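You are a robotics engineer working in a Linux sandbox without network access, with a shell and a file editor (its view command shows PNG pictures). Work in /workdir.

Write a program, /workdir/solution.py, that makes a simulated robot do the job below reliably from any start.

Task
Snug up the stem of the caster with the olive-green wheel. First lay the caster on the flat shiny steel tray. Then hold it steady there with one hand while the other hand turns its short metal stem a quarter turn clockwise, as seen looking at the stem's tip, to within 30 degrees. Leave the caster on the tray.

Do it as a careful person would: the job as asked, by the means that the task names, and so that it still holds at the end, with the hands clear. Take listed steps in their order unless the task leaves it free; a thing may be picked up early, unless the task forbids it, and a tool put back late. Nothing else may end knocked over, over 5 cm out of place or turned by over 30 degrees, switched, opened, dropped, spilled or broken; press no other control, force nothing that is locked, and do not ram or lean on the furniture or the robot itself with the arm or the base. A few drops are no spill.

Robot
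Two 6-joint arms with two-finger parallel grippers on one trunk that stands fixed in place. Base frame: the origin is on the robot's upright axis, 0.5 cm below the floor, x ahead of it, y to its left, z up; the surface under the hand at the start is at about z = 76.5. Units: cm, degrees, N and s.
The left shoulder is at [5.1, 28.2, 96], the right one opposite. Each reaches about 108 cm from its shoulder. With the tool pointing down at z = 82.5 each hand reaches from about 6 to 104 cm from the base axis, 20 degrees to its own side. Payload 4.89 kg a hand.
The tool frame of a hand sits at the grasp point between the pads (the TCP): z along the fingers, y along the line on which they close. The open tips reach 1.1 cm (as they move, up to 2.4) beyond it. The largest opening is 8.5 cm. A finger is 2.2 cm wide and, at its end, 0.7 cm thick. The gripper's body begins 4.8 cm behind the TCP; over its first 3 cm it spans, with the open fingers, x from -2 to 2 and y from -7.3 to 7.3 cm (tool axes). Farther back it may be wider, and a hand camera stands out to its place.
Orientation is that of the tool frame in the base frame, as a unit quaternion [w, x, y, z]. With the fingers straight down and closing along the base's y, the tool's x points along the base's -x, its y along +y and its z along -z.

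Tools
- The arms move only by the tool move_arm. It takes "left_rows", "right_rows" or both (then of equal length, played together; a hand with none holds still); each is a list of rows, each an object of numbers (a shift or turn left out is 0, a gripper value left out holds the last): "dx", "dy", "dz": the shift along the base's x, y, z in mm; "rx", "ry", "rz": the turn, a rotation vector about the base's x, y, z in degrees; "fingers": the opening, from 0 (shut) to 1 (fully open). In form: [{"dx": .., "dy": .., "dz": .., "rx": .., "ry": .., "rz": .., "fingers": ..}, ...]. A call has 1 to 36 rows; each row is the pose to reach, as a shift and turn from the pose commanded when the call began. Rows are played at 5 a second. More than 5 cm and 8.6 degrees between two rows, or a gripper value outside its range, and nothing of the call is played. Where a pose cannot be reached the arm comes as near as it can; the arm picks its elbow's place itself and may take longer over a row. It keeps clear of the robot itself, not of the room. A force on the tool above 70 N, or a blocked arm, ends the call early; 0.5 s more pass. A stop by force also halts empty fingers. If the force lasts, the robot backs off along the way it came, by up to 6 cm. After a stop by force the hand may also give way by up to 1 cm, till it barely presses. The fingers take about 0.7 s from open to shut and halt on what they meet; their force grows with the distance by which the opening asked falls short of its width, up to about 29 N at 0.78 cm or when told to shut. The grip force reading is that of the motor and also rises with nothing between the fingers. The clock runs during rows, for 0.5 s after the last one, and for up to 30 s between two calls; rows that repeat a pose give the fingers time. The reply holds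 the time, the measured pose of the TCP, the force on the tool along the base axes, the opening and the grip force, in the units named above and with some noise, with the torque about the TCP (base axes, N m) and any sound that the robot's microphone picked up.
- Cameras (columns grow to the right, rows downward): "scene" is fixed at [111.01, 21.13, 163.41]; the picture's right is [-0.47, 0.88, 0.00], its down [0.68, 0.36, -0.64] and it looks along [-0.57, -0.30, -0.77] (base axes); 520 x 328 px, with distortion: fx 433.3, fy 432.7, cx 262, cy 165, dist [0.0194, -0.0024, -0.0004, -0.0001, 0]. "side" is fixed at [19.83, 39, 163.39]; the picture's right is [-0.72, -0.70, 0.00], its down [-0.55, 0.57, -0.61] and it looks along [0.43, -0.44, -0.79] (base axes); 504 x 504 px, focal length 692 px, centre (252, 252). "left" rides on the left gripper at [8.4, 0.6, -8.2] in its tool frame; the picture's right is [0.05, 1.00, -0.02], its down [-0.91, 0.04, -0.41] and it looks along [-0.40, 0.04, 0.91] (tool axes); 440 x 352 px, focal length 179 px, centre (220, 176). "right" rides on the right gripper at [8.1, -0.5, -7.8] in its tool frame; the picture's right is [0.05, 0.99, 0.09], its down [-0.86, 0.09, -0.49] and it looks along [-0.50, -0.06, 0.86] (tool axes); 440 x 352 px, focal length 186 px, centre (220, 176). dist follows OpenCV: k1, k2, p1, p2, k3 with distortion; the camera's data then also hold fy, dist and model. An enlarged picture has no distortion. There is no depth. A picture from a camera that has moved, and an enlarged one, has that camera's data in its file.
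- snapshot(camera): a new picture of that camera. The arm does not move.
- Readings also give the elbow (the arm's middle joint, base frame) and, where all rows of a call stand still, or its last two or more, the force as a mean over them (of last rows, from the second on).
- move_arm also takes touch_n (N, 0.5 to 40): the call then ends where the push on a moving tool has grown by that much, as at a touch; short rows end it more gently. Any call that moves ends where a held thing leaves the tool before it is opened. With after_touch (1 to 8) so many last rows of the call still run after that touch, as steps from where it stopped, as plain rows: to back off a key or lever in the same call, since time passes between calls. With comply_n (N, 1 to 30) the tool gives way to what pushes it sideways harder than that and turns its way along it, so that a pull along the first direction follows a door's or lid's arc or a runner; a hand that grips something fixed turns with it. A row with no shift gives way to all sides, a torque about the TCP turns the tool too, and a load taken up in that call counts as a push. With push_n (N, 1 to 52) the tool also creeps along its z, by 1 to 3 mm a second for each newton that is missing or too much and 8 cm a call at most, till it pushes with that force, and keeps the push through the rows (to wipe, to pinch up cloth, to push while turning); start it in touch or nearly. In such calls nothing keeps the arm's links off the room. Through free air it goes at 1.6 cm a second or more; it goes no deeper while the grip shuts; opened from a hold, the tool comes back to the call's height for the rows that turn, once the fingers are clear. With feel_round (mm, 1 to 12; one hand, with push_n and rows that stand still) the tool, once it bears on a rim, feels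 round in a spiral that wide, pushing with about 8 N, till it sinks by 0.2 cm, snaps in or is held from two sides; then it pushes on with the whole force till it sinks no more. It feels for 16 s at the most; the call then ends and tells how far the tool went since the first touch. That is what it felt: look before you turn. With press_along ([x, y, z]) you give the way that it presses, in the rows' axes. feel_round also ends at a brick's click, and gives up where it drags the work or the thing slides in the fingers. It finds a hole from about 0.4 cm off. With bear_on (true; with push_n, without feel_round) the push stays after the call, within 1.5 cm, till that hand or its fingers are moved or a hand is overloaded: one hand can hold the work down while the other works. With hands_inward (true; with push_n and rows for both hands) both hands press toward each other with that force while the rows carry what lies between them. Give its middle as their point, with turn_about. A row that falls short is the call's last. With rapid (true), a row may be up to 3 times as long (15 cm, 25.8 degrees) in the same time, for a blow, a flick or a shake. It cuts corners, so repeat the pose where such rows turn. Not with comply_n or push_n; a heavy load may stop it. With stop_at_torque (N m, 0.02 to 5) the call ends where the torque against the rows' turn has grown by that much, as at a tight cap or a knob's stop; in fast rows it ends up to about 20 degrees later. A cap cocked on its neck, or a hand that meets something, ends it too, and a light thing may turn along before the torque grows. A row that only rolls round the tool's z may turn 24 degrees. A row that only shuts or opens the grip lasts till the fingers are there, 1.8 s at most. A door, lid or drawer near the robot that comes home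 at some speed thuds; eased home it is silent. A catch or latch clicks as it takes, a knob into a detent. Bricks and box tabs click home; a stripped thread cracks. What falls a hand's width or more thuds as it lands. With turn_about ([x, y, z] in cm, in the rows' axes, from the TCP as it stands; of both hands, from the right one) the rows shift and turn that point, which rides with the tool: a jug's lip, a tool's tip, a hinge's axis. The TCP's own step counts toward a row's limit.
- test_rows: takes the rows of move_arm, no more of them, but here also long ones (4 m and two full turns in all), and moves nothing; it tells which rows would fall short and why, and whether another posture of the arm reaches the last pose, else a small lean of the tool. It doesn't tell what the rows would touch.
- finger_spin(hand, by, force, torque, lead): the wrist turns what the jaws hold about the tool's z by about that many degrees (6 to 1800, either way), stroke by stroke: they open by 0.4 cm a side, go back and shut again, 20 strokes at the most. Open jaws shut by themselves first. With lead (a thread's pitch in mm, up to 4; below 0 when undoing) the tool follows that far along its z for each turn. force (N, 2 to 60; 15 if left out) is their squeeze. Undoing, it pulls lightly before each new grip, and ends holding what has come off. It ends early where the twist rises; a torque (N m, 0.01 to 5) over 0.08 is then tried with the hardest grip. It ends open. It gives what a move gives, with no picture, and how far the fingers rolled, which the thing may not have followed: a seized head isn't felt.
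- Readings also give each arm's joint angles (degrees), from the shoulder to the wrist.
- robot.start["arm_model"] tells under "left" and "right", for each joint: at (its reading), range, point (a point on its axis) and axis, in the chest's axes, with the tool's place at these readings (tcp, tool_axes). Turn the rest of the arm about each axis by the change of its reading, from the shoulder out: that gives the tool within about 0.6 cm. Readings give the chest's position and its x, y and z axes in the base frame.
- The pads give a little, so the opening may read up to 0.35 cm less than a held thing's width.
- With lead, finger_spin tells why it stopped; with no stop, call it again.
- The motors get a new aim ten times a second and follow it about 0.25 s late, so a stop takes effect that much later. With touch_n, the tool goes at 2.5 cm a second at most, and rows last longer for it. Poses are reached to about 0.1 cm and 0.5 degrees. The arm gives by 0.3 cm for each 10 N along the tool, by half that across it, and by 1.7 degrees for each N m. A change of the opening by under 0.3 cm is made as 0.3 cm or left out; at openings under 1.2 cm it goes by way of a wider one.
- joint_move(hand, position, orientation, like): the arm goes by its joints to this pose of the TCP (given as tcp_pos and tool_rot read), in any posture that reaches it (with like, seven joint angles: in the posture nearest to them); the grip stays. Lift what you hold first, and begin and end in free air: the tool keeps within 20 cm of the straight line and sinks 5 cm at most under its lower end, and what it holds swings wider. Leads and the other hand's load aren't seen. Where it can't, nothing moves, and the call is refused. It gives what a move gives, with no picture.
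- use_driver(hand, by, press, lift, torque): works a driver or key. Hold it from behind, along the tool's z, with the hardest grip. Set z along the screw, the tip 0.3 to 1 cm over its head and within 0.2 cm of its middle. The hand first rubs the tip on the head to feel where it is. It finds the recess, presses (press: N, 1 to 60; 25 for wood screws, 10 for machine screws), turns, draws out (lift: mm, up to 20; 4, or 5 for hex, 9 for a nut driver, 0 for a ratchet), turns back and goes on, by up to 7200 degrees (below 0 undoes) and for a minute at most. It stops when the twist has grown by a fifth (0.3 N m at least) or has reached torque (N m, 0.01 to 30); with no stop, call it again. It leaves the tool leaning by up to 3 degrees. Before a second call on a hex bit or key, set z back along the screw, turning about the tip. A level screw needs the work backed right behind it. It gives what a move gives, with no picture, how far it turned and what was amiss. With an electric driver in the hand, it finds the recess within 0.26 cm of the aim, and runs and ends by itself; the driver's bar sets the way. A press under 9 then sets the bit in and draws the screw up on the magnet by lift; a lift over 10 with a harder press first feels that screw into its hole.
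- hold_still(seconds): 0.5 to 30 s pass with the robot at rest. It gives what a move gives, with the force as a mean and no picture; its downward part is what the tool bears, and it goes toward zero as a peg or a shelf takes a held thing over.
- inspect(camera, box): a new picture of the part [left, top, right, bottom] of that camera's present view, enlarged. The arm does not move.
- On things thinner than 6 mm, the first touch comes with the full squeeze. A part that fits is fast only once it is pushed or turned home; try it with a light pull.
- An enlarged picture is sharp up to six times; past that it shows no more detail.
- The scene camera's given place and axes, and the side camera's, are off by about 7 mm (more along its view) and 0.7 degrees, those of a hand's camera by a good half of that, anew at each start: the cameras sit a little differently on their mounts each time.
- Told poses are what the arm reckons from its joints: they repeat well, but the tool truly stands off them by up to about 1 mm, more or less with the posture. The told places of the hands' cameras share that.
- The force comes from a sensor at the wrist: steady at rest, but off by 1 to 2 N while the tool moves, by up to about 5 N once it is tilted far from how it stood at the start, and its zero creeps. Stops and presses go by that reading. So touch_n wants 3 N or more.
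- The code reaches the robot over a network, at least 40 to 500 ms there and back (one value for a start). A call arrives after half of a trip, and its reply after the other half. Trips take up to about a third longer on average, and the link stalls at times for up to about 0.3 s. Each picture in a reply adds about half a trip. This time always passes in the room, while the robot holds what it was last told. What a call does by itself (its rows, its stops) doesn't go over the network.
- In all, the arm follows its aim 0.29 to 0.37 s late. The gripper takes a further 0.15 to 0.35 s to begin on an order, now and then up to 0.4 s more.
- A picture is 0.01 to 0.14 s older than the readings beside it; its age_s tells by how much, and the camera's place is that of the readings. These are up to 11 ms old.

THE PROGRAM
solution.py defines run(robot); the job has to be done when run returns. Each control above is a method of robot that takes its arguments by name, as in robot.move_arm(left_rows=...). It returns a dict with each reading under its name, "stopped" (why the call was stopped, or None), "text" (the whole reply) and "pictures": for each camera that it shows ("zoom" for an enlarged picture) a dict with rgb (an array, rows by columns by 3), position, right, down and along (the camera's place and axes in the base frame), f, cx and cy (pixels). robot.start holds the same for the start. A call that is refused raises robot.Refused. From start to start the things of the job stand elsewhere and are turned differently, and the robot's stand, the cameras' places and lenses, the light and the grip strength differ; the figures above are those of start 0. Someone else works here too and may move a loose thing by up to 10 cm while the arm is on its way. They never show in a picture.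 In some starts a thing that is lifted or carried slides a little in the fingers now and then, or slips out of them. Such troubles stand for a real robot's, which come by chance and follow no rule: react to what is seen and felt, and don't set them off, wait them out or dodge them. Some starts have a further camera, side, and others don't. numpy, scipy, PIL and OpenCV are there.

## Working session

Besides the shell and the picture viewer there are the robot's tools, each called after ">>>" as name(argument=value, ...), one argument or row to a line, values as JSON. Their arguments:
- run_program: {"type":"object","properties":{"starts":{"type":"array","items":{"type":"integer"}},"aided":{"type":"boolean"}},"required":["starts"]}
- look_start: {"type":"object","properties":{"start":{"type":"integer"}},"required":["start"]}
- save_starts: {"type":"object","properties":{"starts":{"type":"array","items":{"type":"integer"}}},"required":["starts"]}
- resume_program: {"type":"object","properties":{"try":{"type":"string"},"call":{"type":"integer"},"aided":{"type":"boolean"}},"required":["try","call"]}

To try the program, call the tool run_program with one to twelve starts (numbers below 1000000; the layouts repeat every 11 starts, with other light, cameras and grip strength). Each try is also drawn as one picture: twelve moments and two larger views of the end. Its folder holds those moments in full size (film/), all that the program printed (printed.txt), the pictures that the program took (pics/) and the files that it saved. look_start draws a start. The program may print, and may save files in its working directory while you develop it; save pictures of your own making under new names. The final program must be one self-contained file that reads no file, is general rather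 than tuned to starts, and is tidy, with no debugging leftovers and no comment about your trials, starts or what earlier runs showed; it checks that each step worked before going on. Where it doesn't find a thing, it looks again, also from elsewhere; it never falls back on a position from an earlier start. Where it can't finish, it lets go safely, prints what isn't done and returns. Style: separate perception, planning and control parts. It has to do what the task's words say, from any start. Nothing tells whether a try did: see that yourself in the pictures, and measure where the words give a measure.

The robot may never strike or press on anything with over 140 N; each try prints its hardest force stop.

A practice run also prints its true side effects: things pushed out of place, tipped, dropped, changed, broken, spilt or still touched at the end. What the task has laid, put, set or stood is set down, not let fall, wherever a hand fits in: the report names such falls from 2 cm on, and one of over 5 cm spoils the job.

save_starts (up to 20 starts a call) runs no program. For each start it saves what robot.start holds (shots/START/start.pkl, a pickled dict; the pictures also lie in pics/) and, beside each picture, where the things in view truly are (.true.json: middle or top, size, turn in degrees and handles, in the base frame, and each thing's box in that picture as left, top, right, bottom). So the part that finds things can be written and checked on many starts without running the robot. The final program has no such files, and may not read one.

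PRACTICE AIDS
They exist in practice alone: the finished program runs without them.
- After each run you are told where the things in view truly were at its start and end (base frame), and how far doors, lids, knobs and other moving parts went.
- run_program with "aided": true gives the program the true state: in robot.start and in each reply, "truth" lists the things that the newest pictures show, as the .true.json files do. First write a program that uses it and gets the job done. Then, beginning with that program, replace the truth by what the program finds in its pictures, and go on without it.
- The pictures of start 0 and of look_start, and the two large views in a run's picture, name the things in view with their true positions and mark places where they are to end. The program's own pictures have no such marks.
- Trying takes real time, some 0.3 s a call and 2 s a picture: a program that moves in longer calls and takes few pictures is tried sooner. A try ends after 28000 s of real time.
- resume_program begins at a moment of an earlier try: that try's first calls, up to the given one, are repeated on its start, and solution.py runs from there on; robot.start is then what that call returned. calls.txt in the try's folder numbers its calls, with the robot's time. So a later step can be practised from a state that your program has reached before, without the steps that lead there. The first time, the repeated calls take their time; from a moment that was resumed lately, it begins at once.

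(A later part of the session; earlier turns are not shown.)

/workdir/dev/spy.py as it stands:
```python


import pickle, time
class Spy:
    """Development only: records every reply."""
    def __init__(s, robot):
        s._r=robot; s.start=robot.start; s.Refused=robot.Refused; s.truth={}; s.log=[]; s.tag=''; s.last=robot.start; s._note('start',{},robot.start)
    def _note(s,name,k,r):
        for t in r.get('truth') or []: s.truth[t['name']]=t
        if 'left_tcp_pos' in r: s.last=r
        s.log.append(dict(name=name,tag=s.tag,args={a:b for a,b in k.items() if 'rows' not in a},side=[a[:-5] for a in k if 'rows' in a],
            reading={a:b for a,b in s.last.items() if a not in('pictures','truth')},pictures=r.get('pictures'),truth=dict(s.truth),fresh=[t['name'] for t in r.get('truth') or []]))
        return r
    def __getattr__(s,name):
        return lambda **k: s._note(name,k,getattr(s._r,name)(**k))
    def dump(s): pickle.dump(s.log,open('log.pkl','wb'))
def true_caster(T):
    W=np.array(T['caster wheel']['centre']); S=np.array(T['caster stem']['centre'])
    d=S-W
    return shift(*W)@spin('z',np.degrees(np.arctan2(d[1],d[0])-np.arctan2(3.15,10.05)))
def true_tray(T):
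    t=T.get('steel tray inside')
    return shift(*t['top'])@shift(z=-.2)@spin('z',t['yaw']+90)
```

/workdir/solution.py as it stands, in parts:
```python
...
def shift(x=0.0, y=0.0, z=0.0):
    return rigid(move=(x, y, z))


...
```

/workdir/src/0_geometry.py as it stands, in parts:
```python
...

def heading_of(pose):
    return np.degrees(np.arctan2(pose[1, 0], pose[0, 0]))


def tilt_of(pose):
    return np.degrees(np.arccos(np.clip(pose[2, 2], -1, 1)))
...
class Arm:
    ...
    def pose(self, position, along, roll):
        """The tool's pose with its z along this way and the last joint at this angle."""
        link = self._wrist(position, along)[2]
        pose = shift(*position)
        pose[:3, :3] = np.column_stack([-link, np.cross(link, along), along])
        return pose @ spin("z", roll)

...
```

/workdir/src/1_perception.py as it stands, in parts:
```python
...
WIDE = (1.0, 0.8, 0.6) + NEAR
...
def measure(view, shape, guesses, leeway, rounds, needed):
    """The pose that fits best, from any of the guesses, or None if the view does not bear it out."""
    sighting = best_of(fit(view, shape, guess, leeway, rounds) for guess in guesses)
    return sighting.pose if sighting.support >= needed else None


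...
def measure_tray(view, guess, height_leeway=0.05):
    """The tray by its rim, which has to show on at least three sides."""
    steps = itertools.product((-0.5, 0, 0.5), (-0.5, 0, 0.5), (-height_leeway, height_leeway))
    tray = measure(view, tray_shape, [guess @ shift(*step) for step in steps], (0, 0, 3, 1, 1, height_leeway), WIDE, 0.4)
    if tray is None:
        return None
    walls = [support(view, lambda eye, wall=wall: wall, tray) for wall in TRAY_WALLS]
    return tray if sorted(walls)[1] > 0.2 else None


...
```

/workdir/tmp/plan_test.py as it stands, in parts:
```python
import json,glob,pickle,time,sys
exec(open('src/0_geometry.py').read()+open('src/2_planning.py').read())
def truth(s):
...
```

```bash
cd /workdir && cat src/4_scout.py src/5_job.py; cat dev/build.sh
```

```text
# =============================================================================
# Control: taking the cameras to where they are needed
# =============================================================================

class Scout:
    """Moves the hands through free air, looks, and keeps what is known of the scene."""

    SURVEY_STATIONS = ((50, 30), (68, 6))
    SEARCH_STATIONS = ((60, 30), (78, 20), (62, 0), (40, 6), (36, 30))

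    def __init__(self, body):
        self.body = body
        self.table, self.caster, self.tray, self.bolt = NOMINAL_TABLE, None, None, None
        self.clutter = np.empty((0, 3))
        self.planner = Planner(body.arms, self.table, self.clutter)
        self.tray_leads, self.at_rest = [], set()

    def travel(self, side, goal):
        other = other_hand(side)
        other_arm = self.body.arms[other].posture(self.body.pose(other)).balls
        self.at_rest.discard(side)
        for _ in range(2):
            route = self.planner.route(side, self.body.pose(side), goal, other_arm)
            if all(self.body.go(side, pose) for pose in route):
                return
            self.body.nudge(side, 3 * UP, STEADY)
        raise Unfinished(f"the {side} hand could not get to where it was needed")

    def park(self, *sides):
        target = np.array([68, 0, self.table]) if self.tray is None else self.tray[:3, 3]
        for side in sides:
            if side not in self.at_rest:
                self.travel(side, parked(side, target))
                self.at_rest.add(side)

    def _look_at(self, side, target, distance, roll, slant):
        """Bring a hand's camera to bear on a point; False if it has no room for that."""
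        pose = self.planner.viewpoint(side, self.body.mounts[side], target, distance, roll, slant)
        if pose is not None:
            self.park(other_hand(side))
            self.travel(side, pose)
        return pose is not None

    def _set_table(self, height):
        self.table = height
        self.planner = Planner(self.body.arms, height, self.clutter + height * UP)

    def survey(self):
        """Look the table over from above: its height, what stands on it, and roughly the caster and the tray."""
        self.park(HANDS[1])
        sweeps = []
        for side in HANDS:
            for x, y in self.SURVEY_STATIONS:
                sweeps.append([])
                for ahead, aside in ((0, 0), (6, 0), (0, 6)):
                    self.travel(side, overhead(side, x + ahead, y + aside))
                    sweeps[-1].append(self.body.view(side))
            self.park(side)
        surfaces = [points for points in map(relief, sweeps) if len(points) > 2000]
        if not surfaces:
            raise Unfinished("the table could not be made out")
        levels = [np.median(points[:, 2]) for points in surfaces]
        table = np.mean(levels)

        views = [sweep[0] for sweep in sweeps]
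        views += [self.body.view(camera) for camera in self.body.cameras if camera not in HANDS]
        casters = [seen for seen in (spot_caster(view, table) for view in views) if seen]
        trays = [seen for seen in (spot_tray(view, table) for view in views) if seen]
        self.clutter = standing_about(np.vstack([points - level * UP for points, level in zip(surfaces, levels)]),
                                      [seen.pose for seen in casters])
        self._set_table(table)
        self.tray_leads = [seen.pose for seen in sorted(trays, key=lambda seen: -seen.support)[:3]]
        self.caster = best_of(casters).pose if casters else self._search(spot_caster, "caster")

    def _views_from_elsewhere(self):
        self.park(*HANDS)
        yield from map(self.body.view, self.body.cameras)
        for side in HANDS:
            for station in self.SEARCH_STATIONS:
                self.travel(side, overhead(side, *station))
                yield self.body.view(side)
            self.park(side)

    def _search(self, spot, name):
        """Look from one place after another till the thing shows plainly; give its rough pose."""
        sightings = []
        for seen in filter(None, (spot(view, self.table) for view in self._views_from_elsewhere())):
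            sightings.append(seen)
            if seen.support > 0.48:
                break
        self.park(*HANDS)
        if not sightings:
            raise Unfinished(f"the {name} was not found")
        return best_of(sightings).pose

    def sight_caster(self, side, tolerance):
        """Look for the caster from where the hand stands.

        Gives the close view if the caster is within the tolerance of where it was believed to be.
        """
        expected, seen = self.caster, spot_caster(self.body.view(side), self.table)
        if seen is None:
            return None
        view = self.body.close_up(side, place(seen.pose, CASTER_OUTLINE), 2.5)
        measured = measure_caster(view, seen.pose)
        self.caster = seen.pose if measured is None else measured
        return view if measured is not None and apart(expected, measured, CASTER_OUTLINE) < tolerance else None

    def examine_caster(self, side, roll=None, slant=0):
        """Measure the caster from near, following it if it lies elsewhere; give the close view."""
        roll = self.body.roll(side) if roll is None else roll
        for change in (0, 0, 40, -40, 100, -100):
            expected = self.caster
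            if self._look_at(side, place(expected, CASTER_MIDDLE), 26, roll + change, slant):
                view = self.sight_caster(side, tolerance=5.0)
                if view:
                    return view
            if self.caster is expected:
                self.caster = self._search(spot_caster, "caster")
        raise Unfinished("the caster could not be made out")

    def calibrate(self, side):
        """Learn how the hand's camera sits, and how the bolt stands, by viewing the caster from three sides."""
        for _ in range(3):
            views, casters = [], []
            for roll, slant in ((-80, 0), (0, 45), (80, 0)):
                views.append(self.examine_caster(side, roll, slant))
                casters.append(self.caster)
            solution = mount_error(views, casters)
            if solution:
                error, self.caster = solution
                self.body.corrections[side] = self.body.corrections[side] @ error
                for view in views:
                    view.pose = view.pose @ error
                self.read_bolt(views, self.bolt or 0.0)
                return
        raise Unfinished(f"the {side} hand's views of the caster did not agree")

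    def read_bolt(self, views, near):
        """Take the bolt's angle from these views, within a quarter turn of the given one; False if it is unclear."""
        angle = measure_bolt(views, self.caster)
        if angle is not None:
            self.bolt = near + wrap(angle - near, 180)
        return angle is not None

    def sight_tray(self, side, guess, height_leeway=0.05):
        """Measure the tray from where the hand stands, at the guess or else anywhere in view; False if unseen."""
        def measured_at(pose):
            return measure_tray(self.body.close_up(side, place(pose, TRAY_CORNERS), 3.0), pose, height_leeway)

        tray = measured_at(guess)
        if tray is None:
            seen = spot_tray(self.body.view(side), self.table)
            tray = measured_at(seen.pose) if seen else None
        if tray is not None:
            self.tray = tray
        return tray is not None

    def examine_tray(self):
        """Measure the tray from near, with the nearer hand; the table's height follows from it."""
        def leads():
            yield from self.tray_leads if self.tray is None else [self.tray] * 2
            yield from [self._search(spot_tray, "tray")] * 2

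        for lead, roll in zip(leads(), itertools.cycle((0, 60))):
            sides = sorted(HANDS, key=lambda side: norm(lead[:3, 3] - self.body.pose(side)[:3, 3]))
            side = next((side for side in sides if self._look_at(side, lead[:3, 3], 38, roll, 15)), None)
            if side and self.sight_tray(side, lead, height_leeway=0.6):
                self.clutter = off_tray(self.clutter, self.tray)
                self._set_table(self.tray[2, 3])
                self.at_rest.clear()
                return
        raise Unfinished("the tray could not be made out")

    def sight_stem(self, side, near):
        """Measure the held caster and its bolt from where the turning hand stands; False if either is unclear."""
        view = self.body.close_up(side, place(self.caster, [(9, STEM_Y, 0), (12, STEM_Y, 0)]), 4.0)
        measured = measure_held(view, self.caster)
        if measured is None:
            return False
        self.caster = measured
        return self.read_bolt([view], near)

    def sight_carried(self, side, grip):
        """Measure the caster in the hand, which last had this pose in the caster's frame; False if unseen."""
        tool = self.body.pose(side)
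        measured = measure_carried(self.body.view(side), tool @ inv(grip), tool)
        self.caster = tool @ inv(grip) if measured is None else measured
        return measured is not None


# =============================================================================
# Control: the job, step by step
# =============================================================================

class Carrier:
    """A hand that takes the caster by its crown, carries it and sets it down."""

    def __init__(self, body, scout, side):
        self.body, self.scout, self.side = body, scout, side
        self.unloaded, self.grip = 0.0, None

    def _load(self):
        return self.unloaded - self.body.force(self.side)[2]

    def _has_crown(self):
        return abs(self.body.gap(self.side) - CROWN_WIDTH) < 0.4

    def _note_grip(self):
        self.grip = inv(self.scout.caster) @ self.body.pose(self.side)

    def _height(self):
        """How far the fork is off the table."""
        fork = place(self.body.pose(self.side) @ inv(self.grip), FORK_OUTLINE)
        return fork[:, 2].min() - AXLE_HEIGHT - self.scout.table

    def _still_carried(self):
        """Feel and see whether the caster hangs freely in the fingers, and note how it hangs."""
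        share = self._load() / CASTER_WEIGHT
        if share < 0.3 or not self._has_crown():
            return False
        seen = self.scout.sight_carried(self.side, self.grip)
        self._note_grip()
        return share > 0.85 or (share > 0.65 and seen and self._height() > 0.5)

    def take(self):
        """Grip the caster where it is believed to lie and lift it a little; False if that fails."""
        body, scout, side = self.body, self.scout, self.side
        scout.park(other_hand(side))
        scout.travel(side, shift(z=HOVER) @ carry_grip(scout.caster))
        if not scout.sight_caster(side, tolerance=1.0):
            return False
        expected = scout.caster
        if not body.go(side, carry_grip(expected), GENTLE, touch_n=6):
            return False
        seen = measure_carried(body.view(side), expected, body.pose(side))
        if seen is None or apart(seen, expected, FORK_OUTLINE) > 1.0:
            return False
        self.unloaded = body.force(side)[2]
        body.fingers(side, 0)
        if not self._has_crown():
            return False
        self._note_grip()
        height = place(expected, CASTER_MIDDLE)[2] - AXLE_HEIGHT - scout.table
        body.nudge(side, max(CARRY_LIFT + TRAY_FLOOR - height, 2.0) * UP)
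        return self._still_carried()

    def carry(self, seat):
        """Bring the caster low over the table to above the seat; False if it slips out.

        A jolt is either the caster sliding in the fingers, which the hand then allows for,
        or something in the way, which it then goes over.
        """
        planner, lift = self.scout.planner, CARRY_LIFT
        for _ in range(10):
            for leg in legs_of(planner.carry_path(self.side, self.scout.caster, seat, lift)):
                grip = self.grip
                poses = [self.body.pose(self.side)] + planner.carrying(self.side, leg, grip)
                jolted = not self.body.follow(self.side, poses, STEADY, touch_n=5)
                if not self._still_carried():
                    return False
                if jolted:
                    break
            else:
                return True
            if apart(inv(grip), inv(self.grip), CASTER_OUTLINE) < 0.3:
                lift += 1.0
        return False

    def set_down(self, seat):
        """Lower the caster, level, onto the seat."""
        for height in (1.5, 0.3):
            pose, = self.scout.planner.carrying(self.side, [shift(z=height) @ seat], self.grip)
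            if not (self.body.go(self.side, pose, GENTLE, touch_n=5) and self._still_carried()):
                break

    def let_go(self):
        """Lower what the hand bears till its weight is taken, then open and rise."""
        body, side = self.body, self.side
        for _ in range(60):
            if self.grip is None or self._load() < 0.3 * CASTER_WEIGHT:
                break
            if not body.nudge(side, -max(self._height() - 1.5, 0.2) * UP, CREEPING, touch_n=12):
                break
        self.grip = None
        if body.gap(side) < CROWN_WIDTH + 1:
            body.fingers(side, CROWN_WIDTH + 1.8)
        body.rise(side, self.scout.table + AXLE_HEIGHT + HOVER + 1)
        body.fingers(side, FULL_OPENING)


class Job:
    """The steps of the job, each checked before the next."""

    def __init__(self, robot):
        self.body = Body(robot)
        self.scout = Scout(self.body)
        self.carrier, self.first_bolt, self.goal = None, None, None
        self.laid = self.turned = False

    def do(self):
        self.look_around()
        for _ in range(5):
            stance = self.lay_on_tray()
            if self.hold(stance):
                self.turned = self.turn_stem(stance)
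            self.release(stance)
            self.scout.examine_caster(stance.holder)
            self.scout.examine_tray()
            self.laid = lies_on(self.scout.caster, self.scout.tray)
            if self.laid and self.turned:
                self.scout.park(*HANDS)
                return
        raise Unfinished("repeated attempts failed")

    def not_done(self):
        steps = {"the caster is not laid on the tray": self.laid,
                 "the stem is not seen to be turned a quarter turn": self.turned}
        return "; ".join(text for text, done in steps.items() if not done) or "the hands are not drawn back"

    def look_around(self):
        self.scout.survey()
        for side in HANDS:
            self.scout.calibrate(side)
        if self.scout.bolt is None:
            raise Unfinished("the bolt through the stem could not be made out")
        self.first_bolt = self.scout.bolt
        self.scout.examine_tray()

    def _swings(self):
        bolt = self.scout.bolt
        return swings_for(bolt, turn_goal(self.first_bolt, bolt) if self.goal is None else self.goal)

    def _stance_on_tray(self):
        """How the hands can work on the caster as it lies, or None if it has to be laid anew."""
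        self.laid = lies_on(self.scout.caster, self.scout.tray)
        if not self.laid or seat_margins(self.scout.caster, self.scout.tray)[0] < 0:
            return None
        stance = self.scout.planner.stance(self.scout.caster, self._swings())
        return stance if stance.margin > LEAST_MARGIN else None

    def _seat(self, carriers):
        plan = self.scout.planner.seat(self.scout.caster, self.scout.tray, self._swings(), carriers)
        if plan is None:
            raise Unfinished("no place on the tray is in reach of both hands")
        return plan

    def lay_on_tray(self):
        """Get the caster to lie on the tray where both hands can work on it, and give their stance."""
        for _ in range(12):
            stance = self._stance_on_tray()
            if stance:
                return stance
            side, seat = self._seat(HANDS)
            self.carrier = Carrier(self.body, self.scout, side)
            lifted = self.carrier.take()
            if lifted:
                self._deliver(seat)
            self.carrier.let_go()
            self.carrier = None
            self.scout.read_bolt([self.scout.examine_caster(side)], self.scout.bolt)
            if lifted:
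                self.scout.examine_tray()
        raise Unfinished("the caster could not be got onto the tray")

    def _deliver(self, seat):
        """Carry the caster to its seat and lower it, while the free hand watches that the tray stays there."""
        side = self.carrier.side
        for _ in range(3):
            if not self.carrier.carry(seat):
                return
            planned = min(seat_margins(seat, self.scout.tray))
            self.scout.sight_tray(other_hand(side), self.scout.tray)
            if min(seat_margins(seat, self.scout.tray)) > planned - 0.8:
                self.carrier.set_down(seat)
                return
            _, seat = self._seat([side])

    def _holds(self, side):
        return abs(self.body.gap(side) - LEG_WIDTH) < 0.5

    def hold(self, stance):
        """Grip the fork's leg, bearing lightly on the wheel; False if that fails."""
        body, scout, side = self.body, self.scout, stance.holder
        scout.park(stance.turner)
        scout.travel(side, shift(z=HOVER) @ hold_grip(scout.caster, stance.hold_lean))
        if not scout.sight_caster(side, tolerance=1.0):
            return False
        body.fingers(side, LEG_WIDTH + 2)
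        if not body.go(side, shift(z=1.0) @ hold_grip(scout.caster, stance.hold_lean), GENTLE, touch_n=4):
            return False
        body.nudge(side, -1.3 * UP, CREEPING, touch_n=3)
        body.fingers(side, 0)
        return self._holds(side)

    def _read_stem(self, stance, near):
        """Look at the stem with the turning hand, from one side after another till it shows clearly."""
        for swing in (0, *stance.swing):
            self.scout.travel(stance.turner, stem_grip(self.scout.caster, stance.turn_lean, swing, HOVER))
            self.body.fingers(stance.turner, 7.0)
            if self.scout.sight_stem(stance.turner, near):
                return True
        return False

    def turn_stem(self, stance):
        """Turn the stem stroke by stroke, reading its bolt after each; False if it is not at the goal."""
        scout = self.scout
        if not self._read_stem(stance, scout.bolt):
            return False
        if self.goal is None:
            self.goal = turn_goal(self.first_bolt, scout.bolt)
        for _ in range(6):
            stroke = next_stroke(scout.bolt, self.goal, stance.swing)
            if abs(self.goal - scout.bolt) < abs(self.goal - stroke.bolt) + 7 or not self._holds(stance.holder):
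                break
            self._stroke(stance, stroke)
            if not self._read_stem(stance, (scout.bolt + stroke.bolt) / 2):
                return False
        return abs(self.goal - scout.bolt) < 12

    def _stroke(self, stance, stroke):
        """Go in, shut, swing if the fingers have what was meant, open and back out."""
        body, side = self.body, stance.turner

        def grip(swing, back=0.0):
            return stem_grip(self.scout.caster, stance.turn_lean, swing, back)

        if not body.go(side, grip(stroke.start, 4.0)):
            return
        body.fingers(side, stroke.opening)
        if body.go(side, grip(stroke.start), GENTLE, touch_n=5):
            if abs(body.fingers(side, 0) - stroke.width) < 0.5:
                body.follow(side, [grip(swing) for swing in np.linspace(stroke.start, stroke.end, 20)],
                            GENTLE, touch_n=25)
            body.fingers(side, body.gap(side) + 0.9)
        body.nudge(side, -4.0 * body.pose(side)[:3, 2], STEADY)

    def release(self, stance):
        """Take the turning hand away, then ease off the wheel and let the fork go."""
        self.scout.park(stance.turner)
        self.body.nudge(stance.holder, 0.35 * UP)
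        self.body.fingers(stance.holder, max(self.body.gap(stance.holder), LEG_WIDTH + 2))
        self.body.rise(stance.holder, self.scout.table + 2 * AXLE_HEIGHT + HOVER)
        self.body.fingers(stance.holder, FULL_OPENING)

    def stand_down(self):
        """Set down what is carried, open both hands and draw them back."""
        if self.carrier:
            self.carrier.let_go()
        for side in sorted(HANDS, key=lambda side: self.body.pose(side)[2, 3]):
            if self.body.pose(side)[2, 3] < self.scout.table + 2 * AXLE_HEIGHT + HOVER:
                self.body.fingers(side, self.body.gap(side) + 1.5)
                self.body.nudge(side, -HOVER * self.body.pose(side)[:3, 2], touch_n=15)
        self.scout.park(*HANDS)


def run(robot):
    job = Job(robot)
    try:
        job.do()
        turn = job.scout.bolt - job.first_bolt
        print(f"Done: the caster lies on the tray, its stem turned {turn:.0f} degrees clockwise.")
    except (Unfinished, robot.Refused) as trouble:
        print(f"Not done: {job.not_done()} ({trouble}).")
        try:
            job.stand_down()
        except (Unfinished, robot.Refused) as trouble:
            print(f"The hands are not fully drawn back ({trouble}).")
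cd /workdir; if [ "$1" = final ]; then cat src/*.py > solution.py; else cat src/*.py dev/spy.py dev/trace.py > solution.py; fi; python3 -c "import solution"; rm -rf __pycache__; wc -l solution.py
```

```bash
cd /workdir && for s in 36 41 43; do echo == $s; cat runs/013_start$s/printed.txt | tail -5; ls runs/013_start$s; done; sed -n 140,156p src/1_perception.py
```

```text
== 36
Done: the caster lies on the tray, its stem turned 87 degrees clockwise.
calls.txt
film
film.png
log.pkl
pics
printed.txt
solution.py
trace.txt
== 41
Done: the caster lies on the tray, its stem turned 91 degrees clockwise.
calls.txt
film
film.png
log.pkl
pics
printed.txt
solution.py
trace.txt
== 43
Done: the caster lies on the tray, its stem turned 92 degrees clockwise.
calls.txt
film
film.png
log.pkl
pics
printed.txt
solution.py
trace.txt
def wheel_shape(eye):
    return WHEEL_EDGES


def caster_shape(eye):
    edges = np.vstack([WHEEL_EDGES, ROUND_EDGES, edge_set(*STEM.sides(eye, 10))])
    return np.vstack([in_sight(edges, CASTER_SOLIDS, eye), LEG_EDGES])


def bolt_shape(angle):
    """What turns with the stem: its nut, and the bolt through it with a head at each end."""
    stem = STEM_AXIS @ spin("x", angle)
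    bolt = stem @ shift(BOLT_X)
    nut, head = Cylinder(bolt, "y", 1.5, 1.87, 0.48), Cylinder(bolt, "y", -2.14, -1.58, 0.51)
    shanks = Cylinder(bolt, "y", 1.0, 1.5, 0.25), Cylinder(bolt, "y", -1.58, -1.0, 0.25)
    flats = nut.hexagon(0) + head.hexagon(30) + Cylinder(stem, "x", 9.35, 9.79, 1.23).hexagon(0)
    return lambda eye: in_sight(edge_set(*flats, *shanks[0].sides(eye, 2), *shanks[1].sides(eye, 2)),
```

```bash
cd /workdir && python3 - <<'E'
import glob,json,collections
c=collections.Counter()
for f in glob.glob('shots/*/pics/*.true.json'):
    d=json.load(open(f))
    L=d if isinstance(d,list) else d.get('things',d)
    for t in (L if isinstance(L,list) else L.keys()):
        c[t['name'] if isinstance(t,dict) else t]+=1
print(c)
E
python3 - <<'E'
import re
p='/workdir/src/1_perception.py'
s=open(p).read()
old='''    steps = itertools.product((-0.5, 0, 0.5), (-0.5, 0, 0.5), (-height_leeway, height_leeway))
    tray = measure(view, tray_shape, [guess @ shift(*step) for step in steps], (0, 0, 3, 1, 1, height_leeway), WIDE, 0.4)
'''
new='''    steps = itertools.product((-0.5, 0, 0.5), (-0.5, 0, 0.5), (-height_leeway, height_leeway))
    guesses = [guess @ shift(*step) for step in steps]
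    tray = measure(view, tray_shape, guesses, (0, 0, 3, 1, 1, height_leeway), WIDE, 0.4)
'''
assert old in s
open(p,'w').write(s.replace(old,new))
E
sh dev/build.sh final; awk 'length>120' solution.py; python3 - <<'E'
import ast,collections,re
s=open('/workdir/solution.py').read()
t=ast.parse(s)
defs=set()
for n in ast.walk(t):
    if isinstance(n,(ast.FunctionDef,ast.ClassDef)): defs.add(n.name)
    if isinstance(n,ast.Name) and isinstance(n.ctx,ast.Store): defs.add(n.id)
    if isinstance(n,ast.Attribute) and isinstance(n.ctx,ast.Store): defs.add(n.attr)
    if isinstance(n,ast.arg): defs.add(n.arg)
used=set()
for n in ast.walk(t):
    if isinstance(n,ast.Name) and isinstance(n.ctx,ast.Load): used.add(n.id)
    if isinstance(n,ast.Attribute) and isinstance(n.ctx,ast.Load): used.add(n.attr)
print(sorted(defs-used))
print(re.findall(r'open\(|truth|pickle|print\(.*',s))
E
```

```text
Counter({'agitator cap bag': 224, 'swivel caster': 80, 'steel tray inside': 80, 'caster stem': 80, 'fifty cent push bar': 80, 'fifty cent coin slide': 80, 'seventy-five cent push bar': 76, 'seventy-five cent coin slide': 76, 'caster wheel': 76, 'sale box': 72, 'steel tray': 72, 'microfibre cloth': 64, 'clutch spring bag': 28, 'drive block bag': 28, 'pump pulley': 24, 'drain pump': 20, 'measuring jug': 4, 'shaft sleeve bag': 4})
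1532 solution.py
['_', '__init__', 'heading_of', 'run']
['print(f"Done: the caster lies on the tray, its stem turned {turn:.0f} degrees clockwise.")', 'print(f"Not done: {job.not_done()} ({trouble}).")', 'print(f"The hands are not fully drawn back ({trouble}).")']
```

```bash
cd /workdir && python3 - <<'E'
p='src/0_geometry.py'
s=open(p).read()
old='''def heading_of(pose):
    return np.degrees(np.arctan2(pose[1, 0], pose[0, 0]))


'''
assert old in s
open(p,'w').write(s.replace(old,''))
p='dev/spy.py'
s=open(p).read()
open(p,'w').write('\n\n'+old+s)
E
grep -ln heading_of dev/*.py tmp/*.py; sh dev/build.sh final; cp solution.py tmp/final_v1.py
```

```text
dev/spy.py
dev/trace.py
tmp/all.py
tmp/plan_diag.py
tmp/plan_test.py
tmp/plans.py
tmp/sup2.py
tmp/t5.py
1528 solution.py
```

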